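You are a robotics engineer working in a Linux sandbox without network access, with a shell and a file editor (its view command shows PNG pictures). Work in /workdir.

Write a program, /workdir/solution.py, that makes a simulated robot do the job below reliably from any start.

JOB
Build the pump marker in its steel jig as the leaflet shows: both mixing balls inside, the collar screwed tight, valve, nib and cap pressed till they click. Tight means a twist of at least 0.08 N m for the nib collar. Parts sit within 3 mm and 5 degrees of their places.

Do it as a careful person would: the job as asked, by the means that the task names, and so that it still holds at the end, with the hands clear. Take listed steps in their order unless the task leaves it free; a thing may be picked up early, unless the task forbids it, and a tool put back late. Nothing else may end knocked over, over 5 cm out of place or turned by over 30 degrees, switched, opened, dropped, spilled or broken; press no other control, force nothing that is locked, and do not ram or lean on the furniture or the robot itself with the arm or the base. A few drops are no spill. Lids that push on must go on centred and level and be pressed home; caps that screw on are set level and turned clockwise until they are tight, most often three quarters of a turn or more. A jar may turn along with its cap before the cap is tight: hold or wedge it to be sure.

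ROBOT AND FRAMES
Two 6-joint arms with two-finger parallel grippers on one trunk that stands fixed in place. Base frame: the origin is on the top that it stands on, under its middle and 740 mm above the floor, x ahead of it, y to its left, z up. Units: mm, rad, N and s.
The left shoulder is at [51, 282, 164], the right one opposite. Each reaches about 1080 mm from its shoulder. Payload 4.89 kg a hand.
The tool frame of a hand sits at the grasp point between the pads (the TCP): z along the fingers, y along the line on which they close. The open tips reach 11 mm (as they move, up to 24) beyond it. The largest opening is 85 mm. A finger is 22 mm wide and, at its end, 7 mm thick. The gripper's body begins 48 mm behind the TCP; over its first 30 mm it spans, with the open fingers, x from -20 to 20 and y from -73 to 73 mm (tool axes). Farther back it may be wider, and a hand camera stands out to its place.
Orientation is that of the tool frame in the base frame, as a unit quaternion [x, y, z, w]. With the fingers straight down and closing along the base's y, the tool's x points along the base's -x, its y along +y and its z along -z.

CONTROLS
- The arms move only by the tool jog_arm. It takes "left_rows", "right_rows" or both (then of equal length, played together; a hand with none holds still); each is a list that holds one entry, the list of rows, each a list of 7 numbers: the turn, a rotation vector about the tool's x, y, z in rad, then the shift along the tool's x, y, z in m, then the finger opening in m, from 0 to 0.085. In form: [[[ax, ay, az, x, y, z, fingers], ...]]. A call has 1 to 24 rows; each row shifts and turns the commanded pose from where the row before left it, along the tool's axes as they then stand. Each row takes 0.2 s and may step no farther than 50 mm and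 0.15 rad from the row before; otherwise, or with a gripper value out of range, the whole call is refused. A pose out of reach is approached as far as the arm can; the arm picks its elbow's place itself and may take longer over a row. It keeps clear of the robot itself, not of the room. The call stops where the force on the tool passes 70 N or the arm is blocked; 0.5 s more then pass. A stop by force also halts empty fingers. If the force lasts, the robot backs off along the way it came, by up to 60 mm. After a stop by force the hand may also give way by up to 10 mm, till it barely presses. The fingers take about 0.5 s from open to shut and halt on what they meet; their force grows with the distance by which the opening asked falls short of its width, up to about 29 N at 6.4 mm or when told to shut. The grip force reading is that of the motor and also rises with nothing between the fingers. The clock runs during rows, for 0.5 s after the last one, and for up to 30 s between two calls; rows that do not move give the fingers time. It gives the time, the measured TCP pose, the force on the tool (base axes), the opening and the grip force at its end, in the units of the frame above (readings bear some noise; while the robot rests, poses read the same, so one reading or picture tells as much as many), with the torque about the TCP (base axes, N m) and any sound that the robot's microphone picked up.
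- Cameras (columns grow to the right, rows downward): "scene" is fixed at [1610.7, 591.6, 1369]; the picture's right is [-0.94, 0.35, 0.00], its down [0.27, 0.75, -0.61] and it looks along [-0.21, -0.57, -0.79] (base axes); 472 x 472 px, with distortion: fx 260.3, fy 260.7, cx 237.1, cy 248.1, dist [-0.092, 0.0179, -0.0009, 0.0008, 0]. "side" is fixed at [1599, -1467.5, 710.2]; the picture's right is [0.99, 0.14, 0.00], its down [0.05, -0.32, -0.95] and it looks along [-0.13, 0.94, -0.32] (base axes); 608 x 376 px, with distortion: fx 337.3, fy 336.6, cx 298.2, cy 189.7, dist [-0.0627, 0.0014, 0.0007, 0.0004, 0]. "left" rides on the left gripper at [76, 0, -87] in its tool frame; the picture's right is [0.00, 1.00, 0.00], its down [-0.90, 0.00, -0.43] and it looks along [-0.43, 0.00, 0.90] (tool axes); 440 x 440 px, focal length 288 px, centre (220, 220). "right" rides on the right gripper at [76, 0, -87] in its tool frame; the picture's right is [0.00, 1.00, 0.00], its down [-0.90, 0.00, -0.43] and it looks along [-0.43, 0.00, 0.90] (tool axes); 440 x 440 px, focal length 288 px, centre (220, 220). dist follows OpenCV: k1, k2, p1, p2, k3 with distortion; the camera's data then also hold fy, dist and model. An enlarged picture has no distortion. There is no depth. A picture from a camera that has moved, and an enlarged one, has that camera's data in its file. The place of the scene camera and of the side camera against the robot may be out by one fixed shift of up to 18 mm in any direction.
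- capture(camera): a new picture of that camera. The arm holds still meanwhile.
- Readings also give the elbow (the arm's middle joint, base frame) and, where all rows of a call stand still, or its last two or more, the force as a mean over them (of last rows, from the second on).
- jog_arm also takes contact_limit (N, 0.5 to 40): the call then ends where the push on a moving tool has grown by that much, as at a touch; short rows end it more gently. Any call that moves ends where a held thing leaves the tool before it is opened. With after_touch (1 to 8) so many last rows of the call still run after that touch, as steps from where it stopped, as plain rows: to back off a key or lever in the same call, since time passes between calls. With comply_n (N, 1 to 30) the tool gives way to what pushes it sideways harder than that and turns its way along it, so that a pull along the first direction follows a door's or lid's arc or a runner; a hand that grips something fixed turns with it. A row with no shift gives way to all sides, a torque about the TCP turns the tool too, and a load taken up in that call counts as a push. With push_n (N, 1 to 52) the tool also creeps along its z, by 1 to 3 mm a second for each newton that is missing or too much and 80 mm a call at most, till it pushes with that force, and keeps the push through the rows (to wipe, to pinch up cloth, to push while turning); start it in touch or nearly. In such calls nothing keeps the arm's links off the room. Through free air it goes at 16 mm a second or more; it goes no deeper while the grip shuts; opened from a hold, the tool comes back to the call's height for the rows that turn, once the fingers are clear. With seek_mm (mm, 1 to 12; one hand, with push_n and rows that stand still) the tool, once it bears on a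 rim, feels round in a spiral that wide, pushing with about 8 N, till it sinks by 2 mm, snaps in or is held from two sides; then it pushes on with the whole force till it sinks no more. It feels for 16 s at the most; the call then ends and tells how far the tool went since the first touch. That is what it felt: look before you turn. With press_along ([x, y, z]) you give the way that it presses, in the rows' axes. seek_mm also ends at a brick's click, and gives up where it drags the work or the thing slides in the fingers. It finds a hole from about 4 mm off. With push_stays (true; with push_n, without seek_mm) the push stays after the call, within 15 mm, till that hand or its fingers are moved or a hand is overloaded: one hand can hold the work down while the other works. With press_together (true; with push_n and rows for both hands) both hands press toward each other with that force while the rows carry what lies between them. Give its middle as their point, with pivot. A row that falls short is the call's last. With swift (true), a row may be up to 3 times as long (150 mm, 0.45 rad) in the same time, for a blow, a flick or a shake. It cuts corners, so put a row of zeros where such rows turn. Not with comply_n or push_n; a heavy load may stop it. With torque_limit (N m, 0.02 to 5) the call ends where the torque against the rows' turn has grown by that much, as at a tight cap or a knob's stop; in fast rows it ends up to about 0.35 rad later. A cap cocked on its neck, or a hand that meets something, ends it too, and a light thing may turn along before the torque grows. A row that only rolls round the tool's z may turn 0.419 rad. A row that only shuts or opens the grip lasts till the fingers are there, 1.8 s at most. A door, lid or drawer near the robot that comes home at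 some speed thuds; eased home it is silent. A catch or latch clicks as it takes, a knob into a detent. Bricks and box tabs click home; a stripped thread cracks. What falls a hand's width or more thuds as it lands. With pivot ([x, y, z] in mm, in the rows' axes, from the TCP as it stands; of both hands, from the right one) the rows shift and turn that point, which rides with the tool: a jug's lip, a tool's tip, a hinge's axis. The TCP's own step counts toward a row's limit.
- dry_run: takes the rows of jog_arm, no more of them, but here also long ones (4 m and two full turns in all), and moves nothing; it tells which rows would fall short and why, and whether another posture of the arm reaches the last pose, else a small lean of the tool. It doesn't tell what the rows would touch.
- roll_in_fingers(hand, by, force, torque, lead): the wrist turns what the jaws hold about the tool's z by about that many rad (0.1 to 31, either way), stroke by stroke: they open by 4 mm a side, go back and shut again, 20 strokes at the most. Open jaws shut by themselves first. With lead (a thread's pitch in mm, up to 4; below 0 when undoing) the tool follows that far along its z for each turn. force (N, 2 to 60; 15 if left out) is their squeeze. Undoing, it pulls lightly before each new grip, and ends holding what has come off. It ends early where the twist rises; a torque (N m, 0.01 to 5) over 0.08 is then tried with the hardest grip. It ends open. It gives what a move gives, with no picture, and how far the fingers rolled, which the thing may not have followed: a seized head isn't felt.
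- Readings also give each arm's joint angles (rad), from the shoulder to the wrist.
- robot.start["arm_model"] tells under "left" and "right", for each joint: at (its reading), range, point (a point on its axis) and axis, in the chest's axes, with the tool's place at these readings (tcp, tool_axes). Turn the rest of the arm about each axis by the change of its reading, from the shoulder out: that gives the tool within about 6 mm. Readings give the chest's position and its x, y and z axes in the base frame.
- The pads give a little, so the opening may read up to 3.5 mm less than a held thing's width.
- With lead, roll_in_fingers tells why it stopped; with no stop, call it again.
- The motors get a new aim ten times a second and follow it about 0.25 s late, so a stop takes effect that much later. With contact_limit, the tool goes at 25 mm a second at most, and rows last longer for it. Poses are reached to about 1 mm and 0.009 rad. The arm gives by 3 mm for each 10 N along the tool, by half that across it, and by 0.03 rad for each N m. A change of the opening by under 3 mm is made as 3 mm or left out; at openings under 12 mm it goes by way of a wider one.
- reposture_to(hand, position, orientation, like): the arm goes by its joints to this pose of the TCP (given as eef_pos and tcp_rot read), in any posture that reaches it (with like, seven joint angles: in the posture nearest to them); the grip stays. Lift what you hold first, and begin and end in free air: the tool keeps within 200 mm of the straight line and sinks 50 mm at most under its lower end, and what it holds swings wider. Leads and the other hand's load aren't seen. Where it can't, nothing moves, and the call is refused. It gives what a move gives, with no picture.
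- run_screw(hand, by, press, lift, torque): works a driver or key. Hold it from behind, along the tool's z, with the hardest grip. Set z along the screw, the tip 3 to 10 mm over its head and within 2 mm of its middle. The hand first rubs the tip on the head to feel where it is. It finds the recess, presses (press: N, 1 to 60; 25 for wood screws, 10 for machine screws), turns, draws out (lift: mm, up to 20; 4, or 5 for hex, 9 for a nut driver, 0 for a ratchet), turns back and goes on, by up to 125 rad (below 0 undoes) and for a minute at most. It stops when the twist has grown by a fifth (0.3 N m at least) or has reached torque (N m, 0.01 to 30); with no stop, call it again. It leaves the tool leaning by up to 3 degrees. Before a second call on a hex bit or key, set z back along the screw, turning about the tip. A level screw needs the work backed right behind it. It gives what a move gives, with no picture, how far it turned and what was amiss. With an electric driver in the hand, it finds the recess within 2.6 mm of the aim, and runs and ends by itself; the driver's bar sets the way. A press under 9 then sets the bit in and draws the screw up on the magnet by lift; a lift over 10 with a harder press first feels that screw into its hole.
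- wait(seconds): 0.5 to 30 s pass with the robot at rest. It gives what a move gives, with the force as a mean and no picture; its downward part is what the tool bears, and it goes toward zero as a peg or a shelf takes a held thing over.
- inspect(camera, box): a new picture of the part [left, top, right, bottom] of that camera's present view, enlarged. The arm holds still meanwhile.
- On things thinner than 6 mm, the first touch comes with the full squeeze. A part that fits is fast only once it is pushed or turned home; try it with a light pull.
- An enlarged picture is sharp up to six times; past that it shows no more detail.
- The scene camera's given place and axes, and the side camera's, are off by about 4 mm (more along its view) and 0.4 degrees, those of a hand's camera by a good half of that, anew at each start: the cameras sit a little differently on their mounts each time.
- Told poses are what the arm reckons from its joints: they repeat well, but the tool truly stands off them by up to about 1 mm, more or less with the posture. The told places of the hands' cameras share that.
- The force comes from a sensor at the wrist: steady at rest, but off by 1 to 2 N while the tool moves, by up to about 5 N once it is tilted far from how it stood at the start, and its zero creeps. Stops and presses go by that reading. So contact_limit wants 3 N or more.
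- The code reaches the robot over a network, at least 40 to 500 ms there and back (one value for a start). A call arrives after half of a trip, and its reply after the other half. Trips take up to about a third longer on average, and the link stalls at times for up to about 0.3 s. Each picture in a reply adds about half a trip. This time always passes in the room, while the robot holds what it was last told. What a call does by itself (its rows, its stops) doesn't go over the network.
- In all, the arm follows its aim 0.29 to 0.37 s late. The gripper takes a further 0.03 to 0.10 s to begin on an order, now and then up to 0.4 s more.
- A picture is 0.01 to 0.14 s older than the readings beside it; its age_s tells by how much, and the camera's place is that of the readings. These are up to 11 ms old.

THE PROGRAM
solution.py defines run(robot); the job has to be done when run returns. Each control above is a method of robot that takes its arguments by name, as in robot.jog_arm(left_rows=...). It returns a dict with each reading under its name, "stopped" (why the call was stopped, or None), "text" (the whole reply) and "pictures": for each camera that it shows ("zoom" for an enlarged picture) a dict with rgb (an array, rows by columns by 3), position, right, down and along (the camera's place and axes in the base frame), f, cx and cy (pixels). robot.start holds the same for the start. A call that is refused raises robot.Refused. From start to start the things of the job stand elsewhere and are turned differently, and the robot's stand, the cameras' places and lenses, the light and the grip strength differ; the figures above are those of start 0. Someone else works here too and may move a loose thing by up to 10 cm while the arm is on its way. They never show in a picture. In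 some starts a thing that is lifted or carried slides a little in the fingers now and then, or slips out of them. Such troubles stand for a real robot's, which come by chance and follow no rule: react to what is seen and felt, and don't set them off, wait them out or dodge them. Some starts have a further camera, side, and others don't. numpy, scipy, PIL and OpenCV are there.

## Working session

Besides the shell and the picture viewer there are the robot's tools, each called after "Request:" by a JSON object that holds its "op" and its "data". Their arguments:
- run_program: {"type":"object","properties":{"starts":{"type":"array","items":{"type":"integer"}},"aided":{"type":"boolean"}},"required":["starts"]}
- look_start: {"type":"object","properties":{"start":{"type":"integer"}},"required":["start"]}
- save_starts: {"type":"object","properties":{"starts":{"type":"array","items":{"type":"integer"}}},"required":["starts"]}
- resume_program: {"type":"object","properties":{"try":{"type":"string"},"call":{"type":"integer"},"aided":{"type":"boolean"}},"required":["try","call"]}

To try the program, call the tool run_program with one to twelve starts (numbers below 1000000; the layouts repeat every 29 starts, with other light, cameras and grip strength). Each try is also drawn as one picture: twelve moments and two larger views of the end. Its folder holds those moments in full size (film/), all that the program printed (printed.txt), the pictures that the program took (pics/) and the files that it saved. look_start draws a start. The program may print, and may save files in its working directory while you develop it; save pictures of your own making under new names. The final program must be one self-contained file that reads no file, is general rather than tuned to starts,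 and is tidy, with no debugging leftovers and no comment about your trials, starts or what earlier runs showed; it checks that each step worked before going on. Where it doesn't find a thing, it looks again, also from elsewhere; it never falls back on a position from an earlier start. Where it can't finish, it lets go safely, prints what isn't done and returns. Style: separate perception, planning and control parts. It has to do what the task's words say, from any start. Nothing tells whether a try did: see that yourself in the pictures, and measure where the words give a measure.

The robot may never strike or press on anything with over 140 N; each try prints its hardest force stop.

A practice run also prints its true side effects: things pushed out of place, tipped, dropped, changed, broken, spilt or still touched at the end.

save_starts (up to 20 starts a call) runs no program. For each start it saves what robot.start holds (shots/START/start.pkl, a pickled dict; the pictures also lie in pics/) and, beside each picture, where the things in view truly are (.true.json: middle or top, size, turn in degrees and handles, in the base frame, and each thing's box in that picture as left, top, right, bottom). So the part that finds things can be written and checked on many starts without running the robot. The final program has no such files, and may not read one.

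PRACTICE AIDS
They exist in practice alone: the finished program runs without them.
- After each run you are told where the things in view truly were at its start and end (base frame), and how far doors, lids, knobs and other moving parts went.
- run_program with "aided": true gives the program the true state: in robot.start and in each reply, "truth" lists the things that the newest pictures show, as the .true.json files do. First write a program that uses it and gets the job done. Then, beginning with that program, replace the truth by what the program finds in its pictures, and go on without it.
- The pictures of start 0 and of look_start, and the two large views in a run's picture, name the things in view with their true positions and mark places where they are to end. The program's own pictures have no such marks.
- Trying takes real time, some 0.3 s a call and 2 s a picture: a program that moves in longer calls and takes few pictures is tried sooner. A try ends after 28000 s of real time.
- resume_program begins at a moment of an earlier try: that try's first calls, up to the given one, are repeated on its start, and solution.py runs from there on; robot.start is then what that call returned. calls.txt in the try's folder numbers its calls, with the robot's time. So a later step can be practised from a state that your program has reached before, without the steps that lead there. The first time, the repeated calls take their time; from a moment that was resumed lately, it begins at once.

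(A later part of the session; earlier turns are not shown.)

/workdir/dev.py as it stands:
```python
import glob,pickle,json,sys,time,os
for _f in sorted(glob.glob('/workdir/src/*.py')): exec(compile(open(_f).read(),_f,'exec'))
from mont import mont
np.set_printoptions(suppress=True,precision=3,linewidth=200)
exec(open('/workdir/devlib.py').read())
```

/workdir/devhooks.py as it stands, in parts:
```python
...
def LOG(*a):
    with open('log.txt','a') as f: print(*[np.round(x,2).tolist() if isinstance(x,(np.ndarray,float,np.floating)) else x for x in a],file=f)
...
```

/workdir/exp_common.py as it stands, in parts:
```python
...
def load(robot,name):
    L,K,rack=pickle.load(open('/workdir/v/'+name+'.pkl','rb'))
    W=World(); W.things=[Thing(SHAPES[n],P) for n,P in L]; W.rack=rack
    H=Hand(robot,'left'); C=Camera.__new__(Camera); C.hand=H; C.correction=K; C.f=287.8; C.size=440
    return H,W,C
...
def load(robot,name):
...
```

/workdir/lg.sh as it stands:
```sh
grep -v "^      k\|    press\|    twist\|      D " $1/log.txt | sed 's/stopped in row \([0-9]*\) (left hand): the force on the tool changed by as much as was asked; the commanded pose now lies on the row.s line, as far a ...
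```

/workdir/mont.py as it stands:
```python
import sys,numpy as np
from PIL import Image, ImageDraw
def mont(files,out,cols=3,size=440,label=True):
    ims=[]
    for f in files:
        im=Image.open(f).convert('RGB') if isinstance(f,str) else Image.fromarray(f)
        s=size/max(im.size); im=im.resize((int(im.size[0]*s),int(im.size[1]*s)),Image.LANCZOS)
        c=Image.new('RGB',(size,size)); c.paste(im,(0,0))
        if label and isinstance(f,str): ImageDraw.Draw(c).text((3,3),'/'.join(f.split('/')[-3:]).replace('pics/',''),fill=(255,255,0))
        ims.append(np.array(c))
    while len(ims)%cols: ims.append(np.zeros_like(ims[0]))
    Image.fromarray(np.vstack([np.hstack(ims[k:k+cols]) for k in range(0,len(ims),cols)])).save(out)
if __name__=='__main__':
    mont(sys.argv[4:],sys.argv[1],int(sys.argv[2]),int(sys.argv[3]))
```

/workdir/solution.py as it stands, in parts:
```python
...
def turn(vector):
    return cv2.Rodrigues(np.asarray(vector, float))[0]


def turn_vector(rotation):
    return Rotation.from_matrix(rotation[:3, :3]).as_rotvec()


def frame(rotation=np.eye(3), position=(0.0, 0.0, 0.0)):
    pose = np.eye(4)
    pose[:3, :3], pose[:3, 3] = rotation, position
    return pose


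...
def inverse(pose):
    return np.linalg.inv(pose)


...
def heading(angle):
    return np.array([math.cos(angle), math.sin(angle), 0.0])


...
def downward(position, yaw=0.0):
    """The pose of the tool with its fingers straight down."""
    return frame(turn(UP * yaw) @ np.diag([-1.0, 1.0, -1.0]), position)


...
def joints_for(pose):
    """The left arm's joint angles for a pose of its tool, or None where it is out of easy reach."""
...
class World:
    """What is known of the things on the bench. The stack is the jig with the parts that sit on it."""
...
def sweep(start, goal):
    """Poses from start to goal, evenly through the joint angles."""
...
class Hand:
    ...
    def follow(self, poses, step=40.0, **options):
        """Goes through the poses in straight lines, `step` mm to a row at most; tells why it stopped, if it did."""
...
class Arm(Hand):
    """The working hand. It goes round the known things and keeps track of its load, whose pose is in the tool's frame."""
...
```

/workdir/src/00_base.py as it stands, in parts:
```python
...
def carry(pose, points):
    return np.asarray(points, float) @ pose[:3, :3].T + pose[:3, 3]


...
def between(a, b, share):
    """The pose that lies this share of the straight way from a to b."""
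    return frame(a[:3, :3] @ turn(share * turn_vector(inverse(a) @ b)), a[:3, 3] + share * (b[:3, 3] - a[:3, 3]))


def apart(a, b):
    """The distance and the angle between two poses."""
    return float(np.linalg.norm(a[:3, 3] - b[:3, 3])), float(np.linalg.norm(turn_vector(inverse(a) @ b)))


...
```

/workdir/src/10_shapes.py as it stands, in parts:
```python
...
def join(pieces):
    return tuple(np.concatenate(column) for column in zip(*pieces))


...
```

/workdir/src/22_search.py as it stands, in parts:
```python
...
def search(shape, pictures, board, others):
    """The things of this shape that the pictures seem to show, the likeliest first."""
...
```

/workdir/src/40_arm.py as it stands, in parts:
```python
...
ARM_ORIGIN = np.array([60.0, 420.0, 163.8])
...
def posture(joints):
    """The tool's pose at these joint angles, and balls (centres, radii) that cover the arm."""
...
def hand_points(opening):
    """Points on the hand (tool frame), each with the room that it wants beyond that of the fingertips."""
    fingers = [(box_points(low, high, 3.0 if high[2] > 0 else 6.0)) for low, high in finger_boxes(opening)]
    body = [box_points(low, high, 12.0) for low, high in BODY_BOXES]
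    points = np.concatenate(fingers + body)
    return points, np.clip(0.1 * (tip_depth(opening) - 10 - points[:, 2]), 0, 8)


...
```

View /workdir/v/a.png

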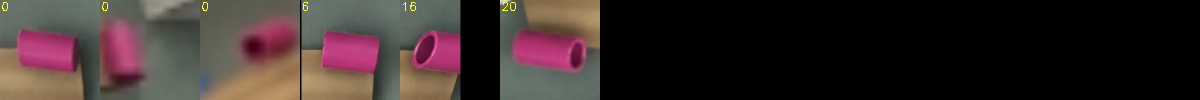

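```bash
cd /workdir && python3 - <<'E'
import json,glob,re,ast,numpy as np
for d in sorted(glob.glob('runs/03[678]_start*'),key=lambda d:int(d.split('start')[1])):
    s=int(d.split('start')[1]); T={}
    for f in glob.glob(f'shots/{s}/pics/*.true.json'):
        j=json.load(open(f)); j=j if isinstance(j,list) else j.get('things',j)
        for t in j: T[(t['name'].split()[-1],tuple(t['centre']))]=t
    B=[t for (n,_),t in T.items() if n=='board'][0]; b=np.array(B['centre'])
    L=open(d+'/log.txt').read().splitlines()
    out=[]
    for name in ('barrel','valve','collar','nib','cap'):
        t=[t for (n,_),t in T.items() if n==name]
        if not t: continue
        t=t[0]; c=np.array(t['centre'])
        l=next((l for l in L if l.startswith(' close '+name)),None)
        if not l: continue
        m=re.findall(r'\[[^\]]*\]',l); p=np.array(ast.literal_eval(m[1])); ax=np.array(ast.literal_eval(m[2])); sc=float(l.split()[-2])
        e=np.array([75,100])-np.abs(c-b)[:2]
        dd=np.linalg.norm((p-c)[:2])
        if dd>2 or sc<0.33 or (t['tilt']>20 and t['tilt']<160 and -3<e.min()<12): out.append(f"{name} tilt{t['tilt']} edge{e.round().tolist()} ax{ax[:2].round(1).tolist()} moved{(p-c)[:2].round().tolist()} sc{sc}")
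    for (n,_),t in T.items():
        if n=='ball':
            e=np.array([75,100])-np.abs(np.array(t['centre'])-b)[:2]
            if -3<e.min()<12: out.append(f"ball edge{e.round().tolist()}")
    print(s,' | '.join(out))
E
```

```text
0 collar tilt100 edge[7.0, 71.0] ax[1.0, 0.1] moved[-1.0, 0.0] sc0.55
1 collar tilt100 edge[24.0, 85.0] ax[0.6, -0.8] moved[-2.0, -2.0] sc0.51 | cap tilt90 edge[13.0, 29.0] ax[0.9, 0.3] moved[1.0, -4.0] sc0.66
2 
3 ball edge[0.0, 12.0]
4 ball edge[0.0, 51.0]
5 cap tilt109 edge[46.0, -6.0] ax[-0.2, 0.9] moved[3.0, 1.0] sc0.65
6 collar tilt99 edge[11.0, 79.0] ax[0.6, -0.8] moved[1.0, 1.0] sc0.62 | ball edge[74.0, 6.0]
7 
8 collar tilt100 edge[27.0, 15.0] ax[0.9, 0.4] moved[-1.0, 4.0] sc0.54 | cap tilt90 edge[45.0, 80.0] ax[-1.0, 0.0] moved[1.0, 4.0] sc0.67
9 
10 
11 ball edge[5.0, 11.0]
12 cap tilt79 edge[-16.0, 9.0] ax[1.0, 0.2] moved[1.0, -2.0] sc0.62 | ball edge[-1.0, 35.0]
13 
14 nib tilt90 edge[11.0, 51.0] ax[-0.6, 0.8] moved[1.0, 0.0] sc0.71
15 collar tilt100 edge[37.0, 6.0] ax[-0.7, -0.6] moved[-0.0, 0.0] sc0.54
16 nib tilt90 edge[51.0, 4.0] ax[-1.0, 0.2] moved[0.0, -0.0] sc0.73
17 valve tilt0 edge[6.0, 88.0] ax[-0.0, 0.0] moved[1.0, -2.0] sc0.58 | collar tilt100 edge[48.0, 34.0] ax[0.4, 0.9] moved[1.0, -2.0] sc0.63 | nib tilt90 edge[1.0, 11.0] ax[-0.4, 0.9] moved[1.0, -2.0] sc0.69
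18 
19 cap tilt90 edge[10.0, 35.0] ax[-0.0, 1.0] moved[1.0, 0.0] sc0.73
20 
21 cap tilt90 edge[31.0, 6.0] ax[-0.0, -1.0] moved[-4.0, 0.0] sc0.6
22 ball edge[6.0, 30.0]
23 collar tilt100 edge[55.0, 97.0] ax[-0.0, -1.0] moved[-3.0, 1.0] sc0.58 | cap tilt90 edge[2.0, 25.0] ax[-0.0, -1.0] moved[3.0, 2.0] sc0.08
24 
25 
26 
27 collar tilt117 edge[-2.0, 92.0] ax[-0.0, 0.0] moved[9.0, -1.0] sc0.18
28 ball edge[9.0, 0.0]
```

```bash
cd /workdir && cat build.py; cat > exp9.py <<'E'

def run(robot):
    rng=np.random.default_rng(0)
    arm=Arm(robot,World())
    arm.follow([downward((480,330,300))])
    out=[]
    def rows(poses):
        at=arm.aim; R=[]
        for p in poses:
            s=inverse(at)@p; R.append([float(v) for v in (*turn_vector(s),*s[:3,3]/1000,0.085)]); at=p
        return R
    n=0
    while n<260:
        pos=np.array([rng.uniform(120,420),rng.uniform(60,560),rng.uniform(25,200)])
        tilt=rng.uniform(0,1.25); tow=rng.uniform(-math.pi,math.pi)
        R=turn(heading(tow)*tilt)@downward((0,0,0),rng.uniform(-math.pi,math.pi))[:3,:3]
        pose=frame(R,pos); j=joints_for(pose)
        if j is None: continue
        path=sweep(arm.aim,pose)
        path=path[::-1][::max(1,math.ceil(len(path)/12))][::-1]
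        try: r=robot.dry_run(left_rows=[rows(path)])
        except robot.Refused as e: LOG('refused',str(e)); n+=1; continue
        out.append((path,r['text'])); n+=1
        if n<6: LOG(list(r.keys()),r['text'])
    pickle.dump(out,open('dry.pkl','wb'))
E
cat devhooks.py exp9.py > /tmp/e.py && python3 build.py /tmp/e.py && tail -3 solution.py
```

```text
import glob,sys
text=''.join(open(p).read() for p in sorted(glob.glob('/workdir/src/*.py')))
if len(sys.argv)>1: text+=''.join(open(p).read() for p in sys.argv[1:])
else: text=''.join(l for l in text.splitlines(True) if '#DEV' not in l)
open('/workdir/solution.py','w').write(text)
        out.append((path,r['text'])); n+=1
        if n<6: LOG(list(r.keys()),r['text'])
    pickle.dump(out,open('dry.pkl','wb'))
```

Request:
{"op": "run_program", "data": {"starts": [28], "aided": true}}

```text
start 28: the program ran to its end; ended at 49 s after 261 calls; force stops 0; side effects: none; picture: runs/039_start28/film.png
truly, at the start (base frame, mm): steel marker jig middle [384.0, -82.0, 15.0], turned -155.0 degrees; marker barrel middle [323.0, 77.0, 34.0], turned -73.0 degrees; mixing ball middle [506.0, 285.0, 14.0], turned -19.0 degrees; pump valve middle [455.0, 103.0, 19.0], turned 58.0 degrees; nib collar middle [401.0, 201.0, 23.0], turned -137.0 degrees; felt nib middle [455.0, 142.0, 16.0], turned -125.0 degrees; pump marker cap middle [400.0, 250.0, 32.0], turned 90.0 degrees; marker parts board middle [440.0, 185.0, 8.0], turned 90.0 degrees; pump marker leaflet middle [198.0, -2.0, 133.0], turned 89.0 degrees
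truly, at the end (base frame, mm): steel marker jig middle [384.0, -82.0, 15.0], turned -155.0 degrees; marker barrel middle [323.0, 77.0, 34.0], turned -73.0 degrees; mixing ball middle [506.0, 285.0, 14.0], turned -19.0 degrees; pump valve middle [455.0, 103.0, 19.0], turned 58.0 degrees; nib collar middle [401.0, 201.0, 23.0], turned -137.0 degrees; felt nib middle [455.0, 142.0, 16.0], turned -125.0 degrees; pump marker cap middle [400.0, 250.0, 32.0], turned 90.0 degrees; marker parts board middle [440.0, 185.0, 8.0], turned 90.0 degrees; pump marker leaflet middle [198.0, -2.0, 133.0], turned 89.0 degrees
```

```bash
cd /workdir && cut -c1-700 runs/039_start28/log.txt | head -20; python3 - <<'E'
import pickle,re,collections
o=pickle.load(open('runs/039_start28/dry.pkl','rb'))
print(collections.Counter(re.sub(r'-?[\d.]+','#',t)[:230] for _,t in o).most_common(12))
E
```

```text
['stopped', 'text', 'every row is in reach', 'truth', 'pictures'] every row is in reach
['stopped', 'text', 'every row is in reach', 'truth', 'pictures'] every row is in reach
['stopped', 'text', 'every row is in reach', 'truth', 'pictures'] every row is in reach
['stopped', 'text', 'every row is in reach', 'truth', 'pictures'] every row is in reach
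['stopped', 'text', 'every row is in reach', 'truth', 'pictures'] every row is in reach
[('every row is in reach', 227), ("left hand would fall short: row # (row #: the arm would meet the robot's body; short by # mm and # rad; no clear posture reaches the last pose from here; it does with the tool turned by [#, #, #] rad about the base axes)", 14), ("left hand would fall short: row #, # (row #: the arm would meet the robot's body; short by # mm and # rad; no clear posture reaches the last pose from here)", 5), ("left hand would fall short: row #, # (row #: the arm would meet the robot's body; short by # mm and # rad; no clear posture reaches the last pose from here; it does with the tool turned by [#, #, #] rad about the base axes)", 4), ("left hand would fall short: row #, #, # (row #: the arm would meet the robot's body; short by # mm and # rad; no clear posture reaches the last pose from here)", 3), ("left hand would fall short: row #, #, # (row #: the arm would meet the robot's body; short by # mm and # rad; no clear posture reaches the last pose from here; it does with the tool turned by [#, #, #] rad about the base axes)", 2), ("left hand would fall short: row # (row #: the arm would meet the robot's body; short by # mm and # rad; no clear posture reaches the last pose from here)", 2), ("left hand would fall short: row #, #, #, # (row #: the arm would meet the robot's body; short by # mm and # rad; no clear posture reaches the last pose from here)", 1), ('left hand would fall short: row #, #, #, # (row #: the arm would meet the other arm; short by # mm and # rad; another posture of the arm reaches the last pose)', 1), ("left hand would fall short: row #, # (row #: the arm would meet the robot's body; short by # mm and # rad; another posture of the arm reaches the last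 pose)", 1)]
```

```bash
cd /workdir && python3 - <<'E'
import cv2,numpy as np
a=cv2.imread('shots/28/pics/000_scene.png'); import glob
b=cv2.imread('start0/pics/000_side.png')
a=cv2.resize(a[150:420,300:472],None,fx=3,fy=3,interpolation=cv2.INTER_CUBIC); b=cv2.resize(b[20:290,0:300],None,fx=3,fy=3,interpolation=cv2.INTER_CUBIC)
cv2.imwrite('v/a.png',np.hstack([a,b]))
E
cat > t10.py <<'E'
exec(open('dev.py').read())
import re
o=pickle.load(open('runs/039_start28/dry.pkl','rb'))
def feats(p):
    j=joints_for(p); _,c,r=posture(j)
    pts=carry(p,hand_points(85)[0])
    up=c[:18]; 
    d_up=np.linalg.norm(pts[:,None]-up[None],axis=-1); k=np.unravel_index(d_up.argmin(),d_up.shape)
    w=c[-10:]; d_w=np.linalg.norm(w[:,None]-up[None],axis=-1).min()
    base=np.linspace([60,420,0],[60,420,164],10)
    return j.round(2),round(d_up.min()),k[1],hand_points(85)[0][k[0]].round(),round(d_w),round(np.linalg.norm(pts[:,None]-base[None],axis=-1).min()),round(np.linalg.norm(w[:,None]-base[None],axis=-1).min()),round(pts[:,0].min())
for path,t in o:
    if 'every' in t: continue
    m=re.search(r'\(row (\d+): the arm would meet ([^;]*); short by ([\d.]+) mm and ([\d.]+)',t); k=int(m[1])-1
    print(m[2][-6:],k+1,len(path),m[3],m[4],path[k][:3,3].round(),*feats(path[k]))
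G=[feats(p[-1]) for p,t in o if 'every' in t]
print(sorted(g[1] for g in G)[:15],sorted(g[4] for g in G)[:15],sorted(g[5] for g in G)[:15],sorted(g[6] for g in G)[:15])
E
python3 t10.py
```

```text
s body 12 12 27.0 0.314 [177. 491. 124.] [-1.26 -0.51  2.49  1.4   1.75  2.48] 68 0 [-18.  75. -34.] 205 126 236 133
s body 9 11 9.0 0.07 [241.  76.  88.] [ 1.26  0.26  2.32  2.34  2.56 -1.97] 337 4 [ -20.  -73. -103.] 267 319 337 94
s body 7 7 17.0 0.14 [145. 351. 154.] [ 0.45 -0.27  2.4   1.22  2.04 -1.64] 128 2 [-18. -75. -34.] 231 74 245 108
s body 11 12 14.0 0.035 [149. 419. 154.] [-0.3  -0.6   2.5   1.27  2.03  0.36] 90 2 [100. -15. -84.] 198 69 215 120
s body 7 7 23.0 0.105 [156. 273. 134.] [ 0.19 -0.57  2.47  1.43  1.6  -1.49] 70 0 [ -2. -56.   4.] 218 139 254 102
s body 9 9 16.0 0.087 [175. 451.  73.] [-0.31 -0.46  2.7   1.79  2.13 -2.06] 116 0 [-56. -22. -94.] 155 70 197 126
s body 12 12 6.0 0.105 [148. 181. 166.] [ 1.35 -0.02  2.22  1.39  2.34 -2.62] 260 2 [-56.  22. -84.] 300 233 348 14
s body 9 9 10.0 0.0 [268. 396.  90.] [-0.64 -0.82  2.7   1.83  1.53 -0.5 ] 70 0 [100. -15. -84.] 157 110 223 168
s body 7 8 9.0 0.035 [174. 501. 101.] [-1.47 -0.35  2.51  1.42  1.69 -0.32] 85 0 [ 11. -50.  11.] 200 107 235 105
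s body 10 10 26.0 0.279 [121. 318.  90.] [ 1.53 -0.27  2.74  1.72  2.48  2.93] 120 0 [ -20.   73. -103.] 145 58 179 -30
s body 9 10 31.0 0.14 [248.  45.  25.] [ 1.3   0.69  2.43  3.46  2.65 -1.52] 308 7 [  38.  -38. -160.] 247 321 293 81
s body 8 10 40.0 0.262 [134. 488. 164.] [-1.68 -0.39  2.42  1.09  1.79  0.02] 38 0 [ 11. -50.  11.] 201 62 230 63
s body 10 12 30.0 0.279 [204. 326. 150.] [-0.46 -0.26  2.37  1.16  1.51  1.94] 57 0 [-11.  50.  11.] 224 157 264 174
s body 7 10 4.0 0.07 [267. 506. 190.] [-1.59 -0.48  2.36  1.08  1.25 -0.32] 72 0 [11. 50. 11.] 225 159 277 162
er arm 9 12 30.0 0.192 [430. 125. 123.] [ 0.52  0.59  1.44  1.12  1.83 -1.04] 352 11 [ 18. -75. -34.] 374 434 595 380
s body 8 8 24.0 0.122 [121. 265. 101.] [ 0.36 -0.36  2.49  1.47  1.61 -1.79] 75 0 [-18. -75. -34.] 214 121 251 78
s body 7 9 12.0 0.192 [202. 542.  72.] [-1.8  -0.19  2.54  1.5   1.44  1.91] 69 0 [-18.  75. -34.] 199 161 246 105
s body 8 8 35.0 0.262 [204. 468.  80.] [-1.12 -0.6   2.63  1.61  1.68  1.51] 56 0 [ 18.  75. -34.] 176 104 215 164
s body 10 11 8.0 0.017 [216. 218. 120.] [-0.12 -0.77  2.62  1.63  1.21  0.68] 80 0 [ 18.  75. -43.] 186 169 250 154
s body 8 9 5.0 0.052 [298. 521. 114.] [-1.66 -0.57  2.6   1.41  1.09  0.01] 77 0 [ 20.  73. -48.] 172 165 243 181
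s body 7 8 38.0 0.209 [145. 473. 134.] [-1.3  -0.22  2.44  1.2   1.85 -1.55] 71 0 [-11. -50.  11.] 206 70 232 97
s body 8 9 14.0 0.262 [228. 536. 133.] [-1.71 -0.23  2.41  1.23  1.37  1.15] 56 0 [-11.  50.  11.] 219 153 267 132
s body 7 7 17.0 0.122 [417. 335.  42.] [0.45 0.45 2.5  2.94 2.64 1.31] 313 2 [  20.   73. -103.] 218 284 276 310
s body 9 9 26.0 0.157 [388. 464.  49.] [0.04 0.94 2.73 4.51 2.47 2.22] 177 7 [ -38.  -38. -160.] 126 217 189 269
s body 9 9 15.0 0.052 [398. 418.  38.] [0.2  0.98 2.67 4.48 2.53 0.55] 185 7 [ -38.   38. -160.] 144 220 200 265
s body 8 8 7.0 0.035 [295. 277. 130.] [-0.74 -0.51  2.57  1.34  1.01 -0.59] 64 1 [100.  15. -84.] 180 169 252 201
s body 7 7 12.0 0.052 [213. 146. 138.] [ 1.29 -0.04  2.59  2.6   2.58  1.18] 262 1 [  20.   73. -103.] 184 230 245 57
s body 6 7 61.0 0.227 [176. 288.  94.] [-0.32 -0.55  2.59  1.42  1.45  0.93] 31 0 [ 18.  75. -34.] 166 109 220 125
s body 10 12 23.0 0.07 [185. 443.  84.] [-1.02 -0.2   2.52  1.45  1.74 -0.79] 64 0 [ 18. -75. -34.] 201 111 233 146
s body 11 11 21.0 0.087 [337.  94. 183.] [1.04 0.12 2.22 2.24 2.61 0.97] 355 3 [ 100.   15. -120.] 293 352 374 181
s body 12 12 8.0 0.017 [161. 420.  78.] [-0.2  -0.17  2.57  1.54  2.06  0.93] 84 0 [100.  15. -84.] 203 69 220 126
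s body 8 9 9.0 0.052 [159. 487. 149.] [-1.02 -0.54  2.46  1.34  1.93 -2.5 ] 128 0 [-56.  22. -84.] 217 79 237 110
s body 8 9 11.0 0.105 [332. 535. 165.] [-0.15 -0.19  2.6   2.43  2.58 -2.52] 251 0 [ -56.  -22. -125.] 184 229 246 273
[77, 84, 93, 95, 96, 100, 105, 111, 113, 114, 115, 118, 119, 123, 123] [133, 133, 133, 138, 140, 140, 141, 141, 144, 146, 147, 148, 150, 151, 151] [81, 87, 90, 93, 102, 104, 108, 114, 115, 117, 118, 121, 128, 129, 133] [200, 202, 202, 203, 203, 205, 206, 207, 208, 208, 210, 212, 213, 214, 214]
```

View /workdir/v/a.png

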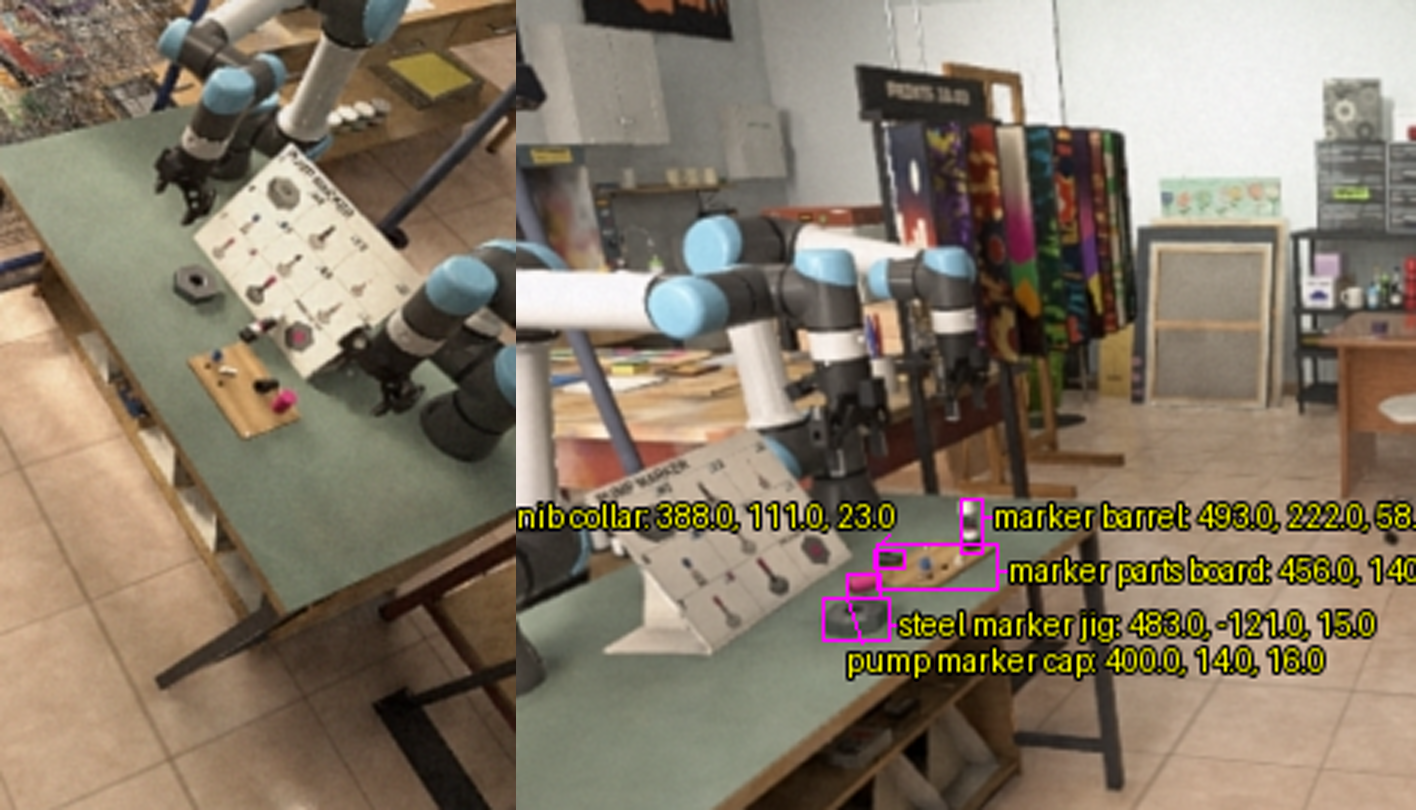

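```bash
cd /workdir && cat > t10.py <<'E'
exec(open('dev.py').read())
import re
o=pickle.load(open('runs/039_start28/dry.pkl','rb'))
def seg(p,a,b):
    t=np.clip((p-a)@(b-a)/((b-a)@(b-a)),0,1); return np.linalg.norm(p-a-t[:,None]*(b-a),axis=1).min()
def feats(p):
    j=joints_for(p); _,c,r=posture(j)
    pts=carry(p,hand_points(85)[0])
    return np.array([seg(pts,ARM_ORIGIN*[1,1,0],ARM_ORIGIN),seg(pts,ARM_ORIGIN,c[0]),seg(pts,c[0],c[17]),seg(pts,c[18],c[31]),seg(c[-10:],c[0],c[17]),j[4]*100]).round()
for path,t in o:
    if 'every' in t or 'other arm' in t: continue
    m=re.search(r'\(row (\d+): the arm would meet ([^;]*); short by ([\d.]+) mm and ([\d.]+)',t); k=int(m[1])-1
    a,b=path[k-1],path[k]; d=apart(a,b); share=1-max(float(m[3])/d[0],0)
    print(m[3],m[4],feats(b),feats(between(a,b,max(share,0))))
G=np.array([feats(q) for p,t in o if 'every' in t for q in p[-2:]])
print(np.sort(G,axis=0)[:12].T, np.sort(G[:,5])[-12:])
E
python3 t10.py
```

```text
27.0 0.314 [126.  68.  68. 135. 205. 175.] [141.  84.  86. 141. 230. 174.]
9.0 0.07 [319. 320. 337.  56. 267. 256.] [320. 321. 338.  58. 269. 254.]
17.0 0.14 [ 74.  69. 128. 105. 231. 204.] [ 90.  82. 130. 107. 245. 201.]
14.0 0.035 [ 69.  69.  90. 113. 198. 203.] [ 81.  81. 100. 114. 210. 201.]
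23.0 0.105 [139.  69.  70. 139. 218. 160.] [152.  86.  86. 141. 236. 160.]
16.0 0.087 [ 69.  73. 116. 102. 155. 213.] [ 80.  81. 126. 104. 167. 211.]
6.0 0.105 [233. 236. 260.  79. 300. 234.] [239. 242. 263.  81. 302. 232.]
10.0 0.0 [110.  62.  70. 147. 156. 153.] [116.  71.  78. 146. 165. 153.]
9.0 0.035 [107.  85.  85. 132. 200. 169.] [116.  91.  91. 132. 209. 168.]
26.0 0.279 [ 58.  90. 120.  71. 145. 248.] [ 86.  95. 133.  80. 176. 238.]
31.0 0.14 [321. 337. 308.  57. 246. 265.] [339. 353. 324.  68. 254. 259.]
40.0 0.262 [ 62.  37.  38. 124. 201. 179.] [104.  83.  83. 126. 239. 176.]
30.0 0.279 [157.  57.  57. 153. 224. 151.] [166.  84.  84. 147. 252. 152.]
4.0 0.07 [159.  72.  72. 166. 225. 125.] [166.  85.  85. 165. 236. 126.]
24.0 0.122 [121.  73.  75. 137. 214. 161.] [136.  86.  87. 137. 231. 161.]
12.0 0.192 [161.  69.  69. 157. 199. 144.] [174.  81.  81. 154. 217. 144.]
35.0 0.262 [104.  54.  56. 132. 176. 168.] [119.  79.  82. 133. 208. 166.]
8.0 0.017 [169.  80.  80. 178. 186. 121.] [172.  85.  85. 177. 191. 122.]
5.0 0.052 [165.  77.  77. 177. 172. 109.] [169.  84.  84. 176. 182. 110.]
38.0 0.209 [ 70.  37.  71. 119. 206. 185.] [105.  74.  86. 117. 241. 181.]
14.0 0.262 [153.  56.  56. 158. 219. 137.] [162.  85.  85. 159. 246. 138.]
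17.0 0.122 [284. 293. 313.  49. 218. 264.] [303. 308. 325.  57. 232. 254.]
26.0 0.157 [217. 224. 177.  45. 126. 247.] [239. 245. 201.  61. 148. 242.]
15.0 0.052 [220. 239. 185.  43. 143. 253.] [234. 252. 199.  52. 156. 250.]
7.0 0.035 [169.  65.  64. 188. 180. 101.] [174.  76.  74. 186. 191. 102.]
12.0 0.052 [230. 230. 262.  54. 184. 258.] [237. 237. 265.  58. 191. 254.]
61.0 0.227 [109.  29.  31. 156. 166. 145.] [139.  88.  91. 159. 223. 147.]
23.0 0.07 [111.  64.  64. 119. 201. 174.] [135.  87.  87. 121. 223. 172.]
21.0 0.087 [352. 351. 354.  53. 293. 261.] [352. 349. 352.  59. 298. 255.]
8.0 0.017 [ 68.  82.  84. 110. 203. 206.] [ 76.  88.  90. 111. 208. 205.]
9.0 0.052 [ 79.  78. 128. 127. 217. 193.] [ 85.  83. 136. 128. 224. 191.]
11.0 0.105 [229. 229. 251.  54. 184. 258.] [240. 240. 259.  58. 196. 254.]
[[ 81.  86.  90.  92.  93. 102. 104. 106. 108. 114. 115. 117.]
 [ 76.  81.  81.  84.  92.  94.  95.  96.  97.  99. 100. 100.]
 [ 76.  84.  93.  95.  95. 100. 102. 104. 105. 108. 111. 113.]
 [ 41.  42.  42.  47.  47.  49.  53.  53.  55.  57.  57.  59.]
 [133. 133. 133. 137. 140. 140. 141. 141. 144. 146. 147. 148.]
 [ 47.  58.  77.  82.  84.  87.  87.  88.  89.  94.  94.  95.]] [244. 246. 249. 249. 249. 253. 253. 254. 257. 257. 262. 262.]
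```

```bash
cd /workdir && for r in 037_start9 038_start22; do echo == $r; bash lg.sh runs/$r 210 | grep -v "others\|track\|survey" | awk '/STEP collar/{f=1} /STEP nib/{f=0} f' | head -42; done
```

```text
== 037_start9
STEP collar screwed tight 466.3 631
 close collar 3 [574.78, 67.16, 18.53] -> [574.88, 67.42, 18.84] [-0.93, 0.35, 0.11] 0.54 0.36
  take collar [577.12, 66.59, 30.52] [0.58, -0.22, -0.78] [-0.73, 0.27, -0.62] 31.7 38.7
  watch [0.14, 0.07, 0.54] 0.06 0.44
     fit collar [0.23, -0.1, -2.31] [-0.42, 0.49, -0.42] off [0.3, 0.43, 0.07] [0.05, 0.17, -0.02] [0.67, 0.53, 0.34, 0.58, 0.0, 0.6] 185 195
     fit collar [0.21, -0.11, -0.06] [0.04, -0.09, 0.03] off [-2.36, 0.83, -0.17] [0.03, 0.19, 0.09] [0.34, 0.14, 0.3, 0.6, 0.21, 0.72] -26 155
   line [-0.98, 1.54] 156.51 [-0.22, 0.34] [([423.0, -90.0, 179.0], 1, 'est', [422.3, -88.8, 179.0])]
     fit collar [-0.37, -0.29, -1.11] [-0.5, 0.32, -0.5] off [0.33, 1.49, -0.64] [-0.02, 0.14, 0.2] [0.69, 0.48, 0.46, 0.56, 0.0, 0.63] 215 140
     fit collar [-3.52, -0.25, -0.39] [-0.47, 1.71, -0.52] off [0.33, 1.54, -0.57] [-0.02, 0.14, 0.2] [0.68, 0.48, 0.37, 0.56, 0.0, 0.63] 212 138
   line [-1.09, -0.13] 121.15 [0.15, 0.32] [([423.0, -90.0, 143.0], 1, 'est', [422.7, -89.0, 143.7])]
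     fit collar [-0.91, -0.36, -0.37] [-0.49, -0.06, -0.5] off [0.13, -0.02, -0.57] [-0.01, 0.13, 0.2] [0.7, 0.5, 0.42, 0.55, 0.0, 0.73] 224 137
     fit collar [1.23, -0.3, -1.36] [-0.23, 0.63, -0.24] off [0.13, 0.1, 0.12] [-0.02, 0.2, 0.16] [0.45, 0.17, 0.43, 0.55, 0.0, 0.8] 25 113
   line [-0.43, 0.79] 120.19 [-0.11, -0.08] [([423.0, -89.0, 142.0], 1, 'est', [423.4, -88.2, 142.7])]
    ! touch [] [420.2, -78.2, 127.2] [-2.4, -3.4, 3.6] 32.0
   down True [0.32, -0.24, 108.58] [-2.4, -3.4, 3.6] [([424.0, -89.0, 129.0], 1, 'est', [424.1, -89.2, 131.1])]
   pushed 108.47 [-2.5, -3.3, 3.7]
    ! touch [] [420.2, -78.2, 127.0] [-2.3, -3.1, 4.3] 32.0
   down again 108.47 [-2.3, -3.1, 4.3]
  watch [0.05, 0.01, -0.35] 0.02 0.45
     fit collar [-1.03, -0.08, -0.1] [-0.29, -0.17, -0.29] off [0.25, -0.43, -0.51] [0.02, 0.03, -0.13] [0.66, 0.53, 0.48, 0.6, 0.0, 0.58] 170 197
     fit collar [-0.38, 0.01, -5.34] [0.23, -3.92, 0.19] off [0.02, 0.53, -0.24] [0.04, 0.05, -0.13] [0.44, 0.39, 0.42, 0.61, 0.0, 0.58] 80 211
   line [-0.35, 1.43] 154.35 [0.08, -0.08] [([424.0, -89.0, 176.0], 1, 'est', [423.8, -88.0, 176.8])]
     fit collar [-1.08, -0.29, -0.06] [-0.38, -0.01, -0.38] off [-0.3, -1.24, -0.1] [0.01, 0.07, 0.09] [0.7, 0.52, 0.0, 0.56, 0.0, 0.74] 231 141
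     fit collar [0.18, 0.14, 1.51] [-0.13, 1.66, -0.07] off [-0.03, -0.99, 0.05] [0.03, 0.07, 0.1] [0.18, 0.43, 0.05, 0.56, 0.48, 0.75] 59 102
   line [0.13, 2.56] 120.32 [0.09, -0.12] [([424.0, -89.0, 142.0], 1, 'est', [424.0, -88.1, 142.8])]
     fit collar [-0.45, -0.37, -0.75] [-0.45, 0.14, -0.45] off [0.2, 1.44, -0.56] [0.02, 0.07, 0.1] [0.66, 0.47, 0.65, 0.57, 0.0, 0.62] 208 150
     fit collar [-2.86, -0.06, -1.72] [-0.11, -1.07, -0.13] off [-0.0, 1.57, -0.14] [0.01, 0.03, 0.15] [0.23, 0.42, 0.3, 0.58, 0.0, 0.58] 65 143
   line [-0.41, 0.1] 121.02 [0.1, 0.0] [([424.0, -90.0, 142.0], 1, 'est', [423.6, -89.1, 143.5])]
    ! touch [] [423.4, -77.7, 126.8] [-1.9, -2.7, 2.9] 32.0
   down True [0.44, -0.28, 108.18] [-1.9, -2.7, 2.9] [([424.0, -89.0, 129.0], 1, 'est', [424.4, -89.3, 130.7])]
   pushed 108.61 [-1.1, -3.0, 4.7]
    ! touch [] [423.2, -77.2, 127.0] [-1.7, -3.2, 4.0] 32.0
   down again 108.31 [-1.7, -3.2, 4.0]
  watch [-0.02, -0.05, -0.02] 0.02 0.47
     fit collar [-1.17, -0.13, -0.02] [-0.31, -0.19, -0.31] off [-0.14, -1.03, -0.18] [0.11, 0.03, -0.07] [0.68, 0.52, 0.0, 0.62, 0.0, 0.58] 176 196
     fit collar [0.25, -0.17, -0.43] [-0.04, 0.58, -0.1] off [0.42, 1.72, -0.29] [0.11, 0.06, -0.1] [0.44, 0.11, 0.24, 0.62, 0.08, 0.59] 8 176
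   line [-1.11, 2.31] 153.96 [0.11, -0.38] [([423.0, -89.0, 176.0], 1, 'est', [422.8, -88.1, 176.5])]
     fit collar [-0.61, -0.09, -1.15] [-0.31, 0.12, -0.3] off [0.05, 1.35, -0.58] [-0.01, 0.03, 0.16] [0.67, 0.48, 0.69, 0.58, 0.0, 0.64] 209 151
     fit collar [0.12, 0.44, 1.84] [0.24, 2.61, 0.4] off [-0.41, -0.89, 0.07] [0.03, 0.1, 0.09] [0.21, 0.42, 0.07, 0.56, 0.45, 0.77] 63 106
   line [-0.76, 0.05] 121.67 [0.1, -0.23] [([423.0, -90.0, 143.0], 1, 'est', [423.2, -88.9, 144.2])]
    ! touch [] [422.7, -77.1, 127.0] [-1.9, -3.3, 3.7] 32.0
   down True [-0.2, 0.1, 108.34] [-1.9, -3.3, 3.7] [([424.0, -89.0, 129.0], 0, 'est', [423.6, -88.8, 130.8])]
== 038_start22
STEP collar screwed tight 352.7 413
 close collar 3 [446.36, 172.9, 23.25] -> [446.41, 172.49, 23.23] [0.95, 0.26, -0.15] 0.49 0.32
  take collar [444.87, 172.08, 38.65] [-0.6, -0.16, -0.78] [0.75, 0.2, -0.62] 31.7 49.7
  watch [0.23, 0.1, 0.36] 0.01 0.61
     fit collar [-1.22, -0.14, 1.28] [-0.08, -0.55, -0.16] off [0.19, -1.62, 0.01] [-0.04, 0.11, 0.02] [0.43, 0.49, 0.47, 0.53, 0.48, 0.59] 163 279
     fit collar [-4.25, -0.13, 3.61] [-0.08, -1.86, -0.15] off [0.21, -1.6, 0.13] [-0.04, 0.11, 0.04] [0.42, 0.49, 0.47, 0.53, 0.48, 0.59] 161 280
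   line [-0.72, 0.85] 152.74 [-0.55, -0.32] [([475.0, 28.0, 175.0], 1, 'est', [473.1, 27.0, 175.2])]
     fit collar [-0.71, 0.02, -4.21] [-0.07, 0.28, -0.12] off [0.96, 2.38, -0.42] [-0.06, 0.01, 0.1] [0.51, 0.5, 0.21, 0.61, 0.26, 0.56] 191 215
     fit collar [0.36, -0.15, -0.03] [-0.06, 0.77, -0.09] off [0.19, 0.09, -0.02] [-0.05, 0.04, 0.08] [0.45, 0.52, 0.44, 0.61, 0.0, 0.63] 174 307
     fit collar [0.51, -0.04, -0.49] [-0.05, 0.01, -0.18] off [0.36, 0.12, 0.4] [0.02, 0.02, 0.12] [0.26, 0.13, 0.48, 0.62, 0.0, 0.79] -42 285
   line [1.45, 0.45] 122.48 [0.13, 0.2] [([477.0, 29.0, 144.0], 0, 'est', [476.5, 29.2, 145.0])]
     fit collar [-0.36, 0.12, -0.26] [-0.03, -0.08, -0.08] off [0.16, 0.37, -0.39] [-0.09, -0.0, 0.18] [0.47, 0.5, 0.23, 0.6, 0.31, 0.7] 173 218
     fit collar [0.05, 0.07, 0.1] [-0.02, 0.43, -0.04] off [-0.72, -2.26, 0.12] [-0.02, 0.05, 0.12] [0.48, 0.09, 0.46, 0.61, 0.0, 0.77] 26 279
   line [0.23, 0.75] 120.55 [0.15, 0.16] [([476.0, 30.0, 141.0], 0, 'est', [475.4, 29.9, 143.1])]
    ! touch [] [483.9, 37.6, 125.7] [0.2, 1.0, 0.8] 30.7
   down True [0.28, -0.17, 109.31] [0.2, 1.0, 0.8] [([476.0, 30.0, 129.0], 1, 'est', [475.4, 28.8, 131.8])]
   pushed 109.18 [0.1, 0.6, 1.0]
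    ! touch [] [484.1, 37.7, 125.5] [-0.6, 1.4, 1.3] 30.7
   down again 109.18 [-0.6, 1.4, 1.3]
  watch [-0.01, -0.01, -0.52] 0.05 0.59
     fit collar [-1.03, 0.12, 0.35] [-0.03, -0.41, -0.08] off [-0.13, -0.28, -1.0] [-0.03, 0.05, -0.1] [0.37, 0.56, 0.33, 0.53, 0.28, 0.59] 138 202
     fit collar [0.08, -0.03, -0.24] [-0.08, 0.62, -0.17] off [-0.07, -0.05, -0.05] [-0.02, 0.03, -0.04] [0.35, 0.16, 0.32, 0.53, 0.26, 0.59] 2 195
   line [-0.33, 0.71] 154.29 [0.15, -0.43] [([476.0, 30.0, 176.0], 1, 'est', [474.7, 29.3, 176.8])]
     fit collar [-0.16, 0.23, -0.61] [-0.06, 0.36, -0.15] off [-0.24, 0.5, -0.84] [0.0, -0.12, 0.07] [0.49, 0.5, 0.2, 0.6, 0.39, 0.7] 182 214
     fit collar [-0.1, -0.07, 0.18] [-0.1, -0.0, -0.39] off [-0.18, -0.48, -0.15] [-0.01, -0.07, -0.0] [0.27, 0.19, 0.32, 0.62, 0.0, 0.86] -17 209
   line [-0.35, -0.01] 121.42 [-0.17, 0.13] [([475.0, 30.0, 142.0], 0, 'est', [474.4, 29.3, 143.9])]
    ! touch [] [477.9, 40.8, 125.3] [-0.7, 1.0, 1.4] 30.7
   down True [0.24, -0.43, 108.92] [-0.7, 1.0, 1.4] [([475.0, 30.0, 129.0], 0, 'est', [475.0, 28.9, 131.4])]
   pushed 108.83 [-1.0, 1.6, 0.7]
    ! touch [] [478.4, 40.8, 125.1] [-1.0, 1.7, 1.1] 30.7
   down again 108.8 [-1.0, 1.7, 1.1]
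  watch [-0.02, -0.14, -0.31] 0.02 0.59
     fit collar [-0.55, -0.08, -0.26] [-0.18, -0.28, -0.3] off [0.15, -0.72, -0.78] [-0.14, 0.04, -0.13] [0.4, 0.56, 0.32, 0.52, 0.28, 0.59] 147 192
     fit collar [-0.66, -0.17, 0.59] [0.01, -1.61, 0.04] off [0.38, -0.37, -0.39] [-0.12, 0.04, -0.11] [0.27, 0.13, 0.31, 0.52, 0.47, 0.58] -38 197
   line [-0.72, 1.18] 154.23 [0.01, -0.38] [([475.0, 30.0, 175.0], 1, 'est', [474.2, 29.6, 176.7])]
     fit collar [-0.56, 0.11, -0.65] [-0.08, 0.24, -0.16] off [0.26, 0.12, -0.5] [-0.08, -0.02, 0.15] [0.47, 0.48, 0.3, 0.6, 0.33, 0.69] 168 253
     fit collar [-0.25, -0.12, 0.51] [-0.1, 0.67, -0.36] off [-0.19, -1.99, 0.33] [-0.05, 0.03, 0.08] [0.31, 0.17, 0.52, 0.62, 0.0, 0.91] -6 276
   line [-0.58, 1.1] 120.83 [0.08, -0.13] [([475.0, 30.0, 142.0], 1, 'est', [474.6, 29.7, 143.3])]
     fit collar [-0.55, 0.11, -0.35] [-0.07, 0.08, -0.14] off [-0.19, -0.01, -0.58] [-0.09, -0.04, 0.13] [0.51, 0.51, 0.28, 0.6, 0.38, 0.7] 192 243
     fit collar [-0.14, -0.11, 0.32] [-0.1, -0.69, -0.32] off [-0.51, -2.14, 0.41] [-0.05, 0.01, 0.07] [0.32, 0.18, 0.52, 0.61, 0.0, 0.9] 0 266
   line [-0.53, 1.02] 120.8 [0.1, -0.05] [([475.0, 30.0, 142.0], 1, 'est', [474.5, 29.7, 143.3])]
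     fit collar [-0.6, 0.12, -0.53] [-0.06, -0.01, -0.12] off [0.03, -0.02, -0.57] [-0.08, -0.07, 0.11] [0.49, 0.51, 0.3, 0.59, 0.37, 0.7] 188 252
```

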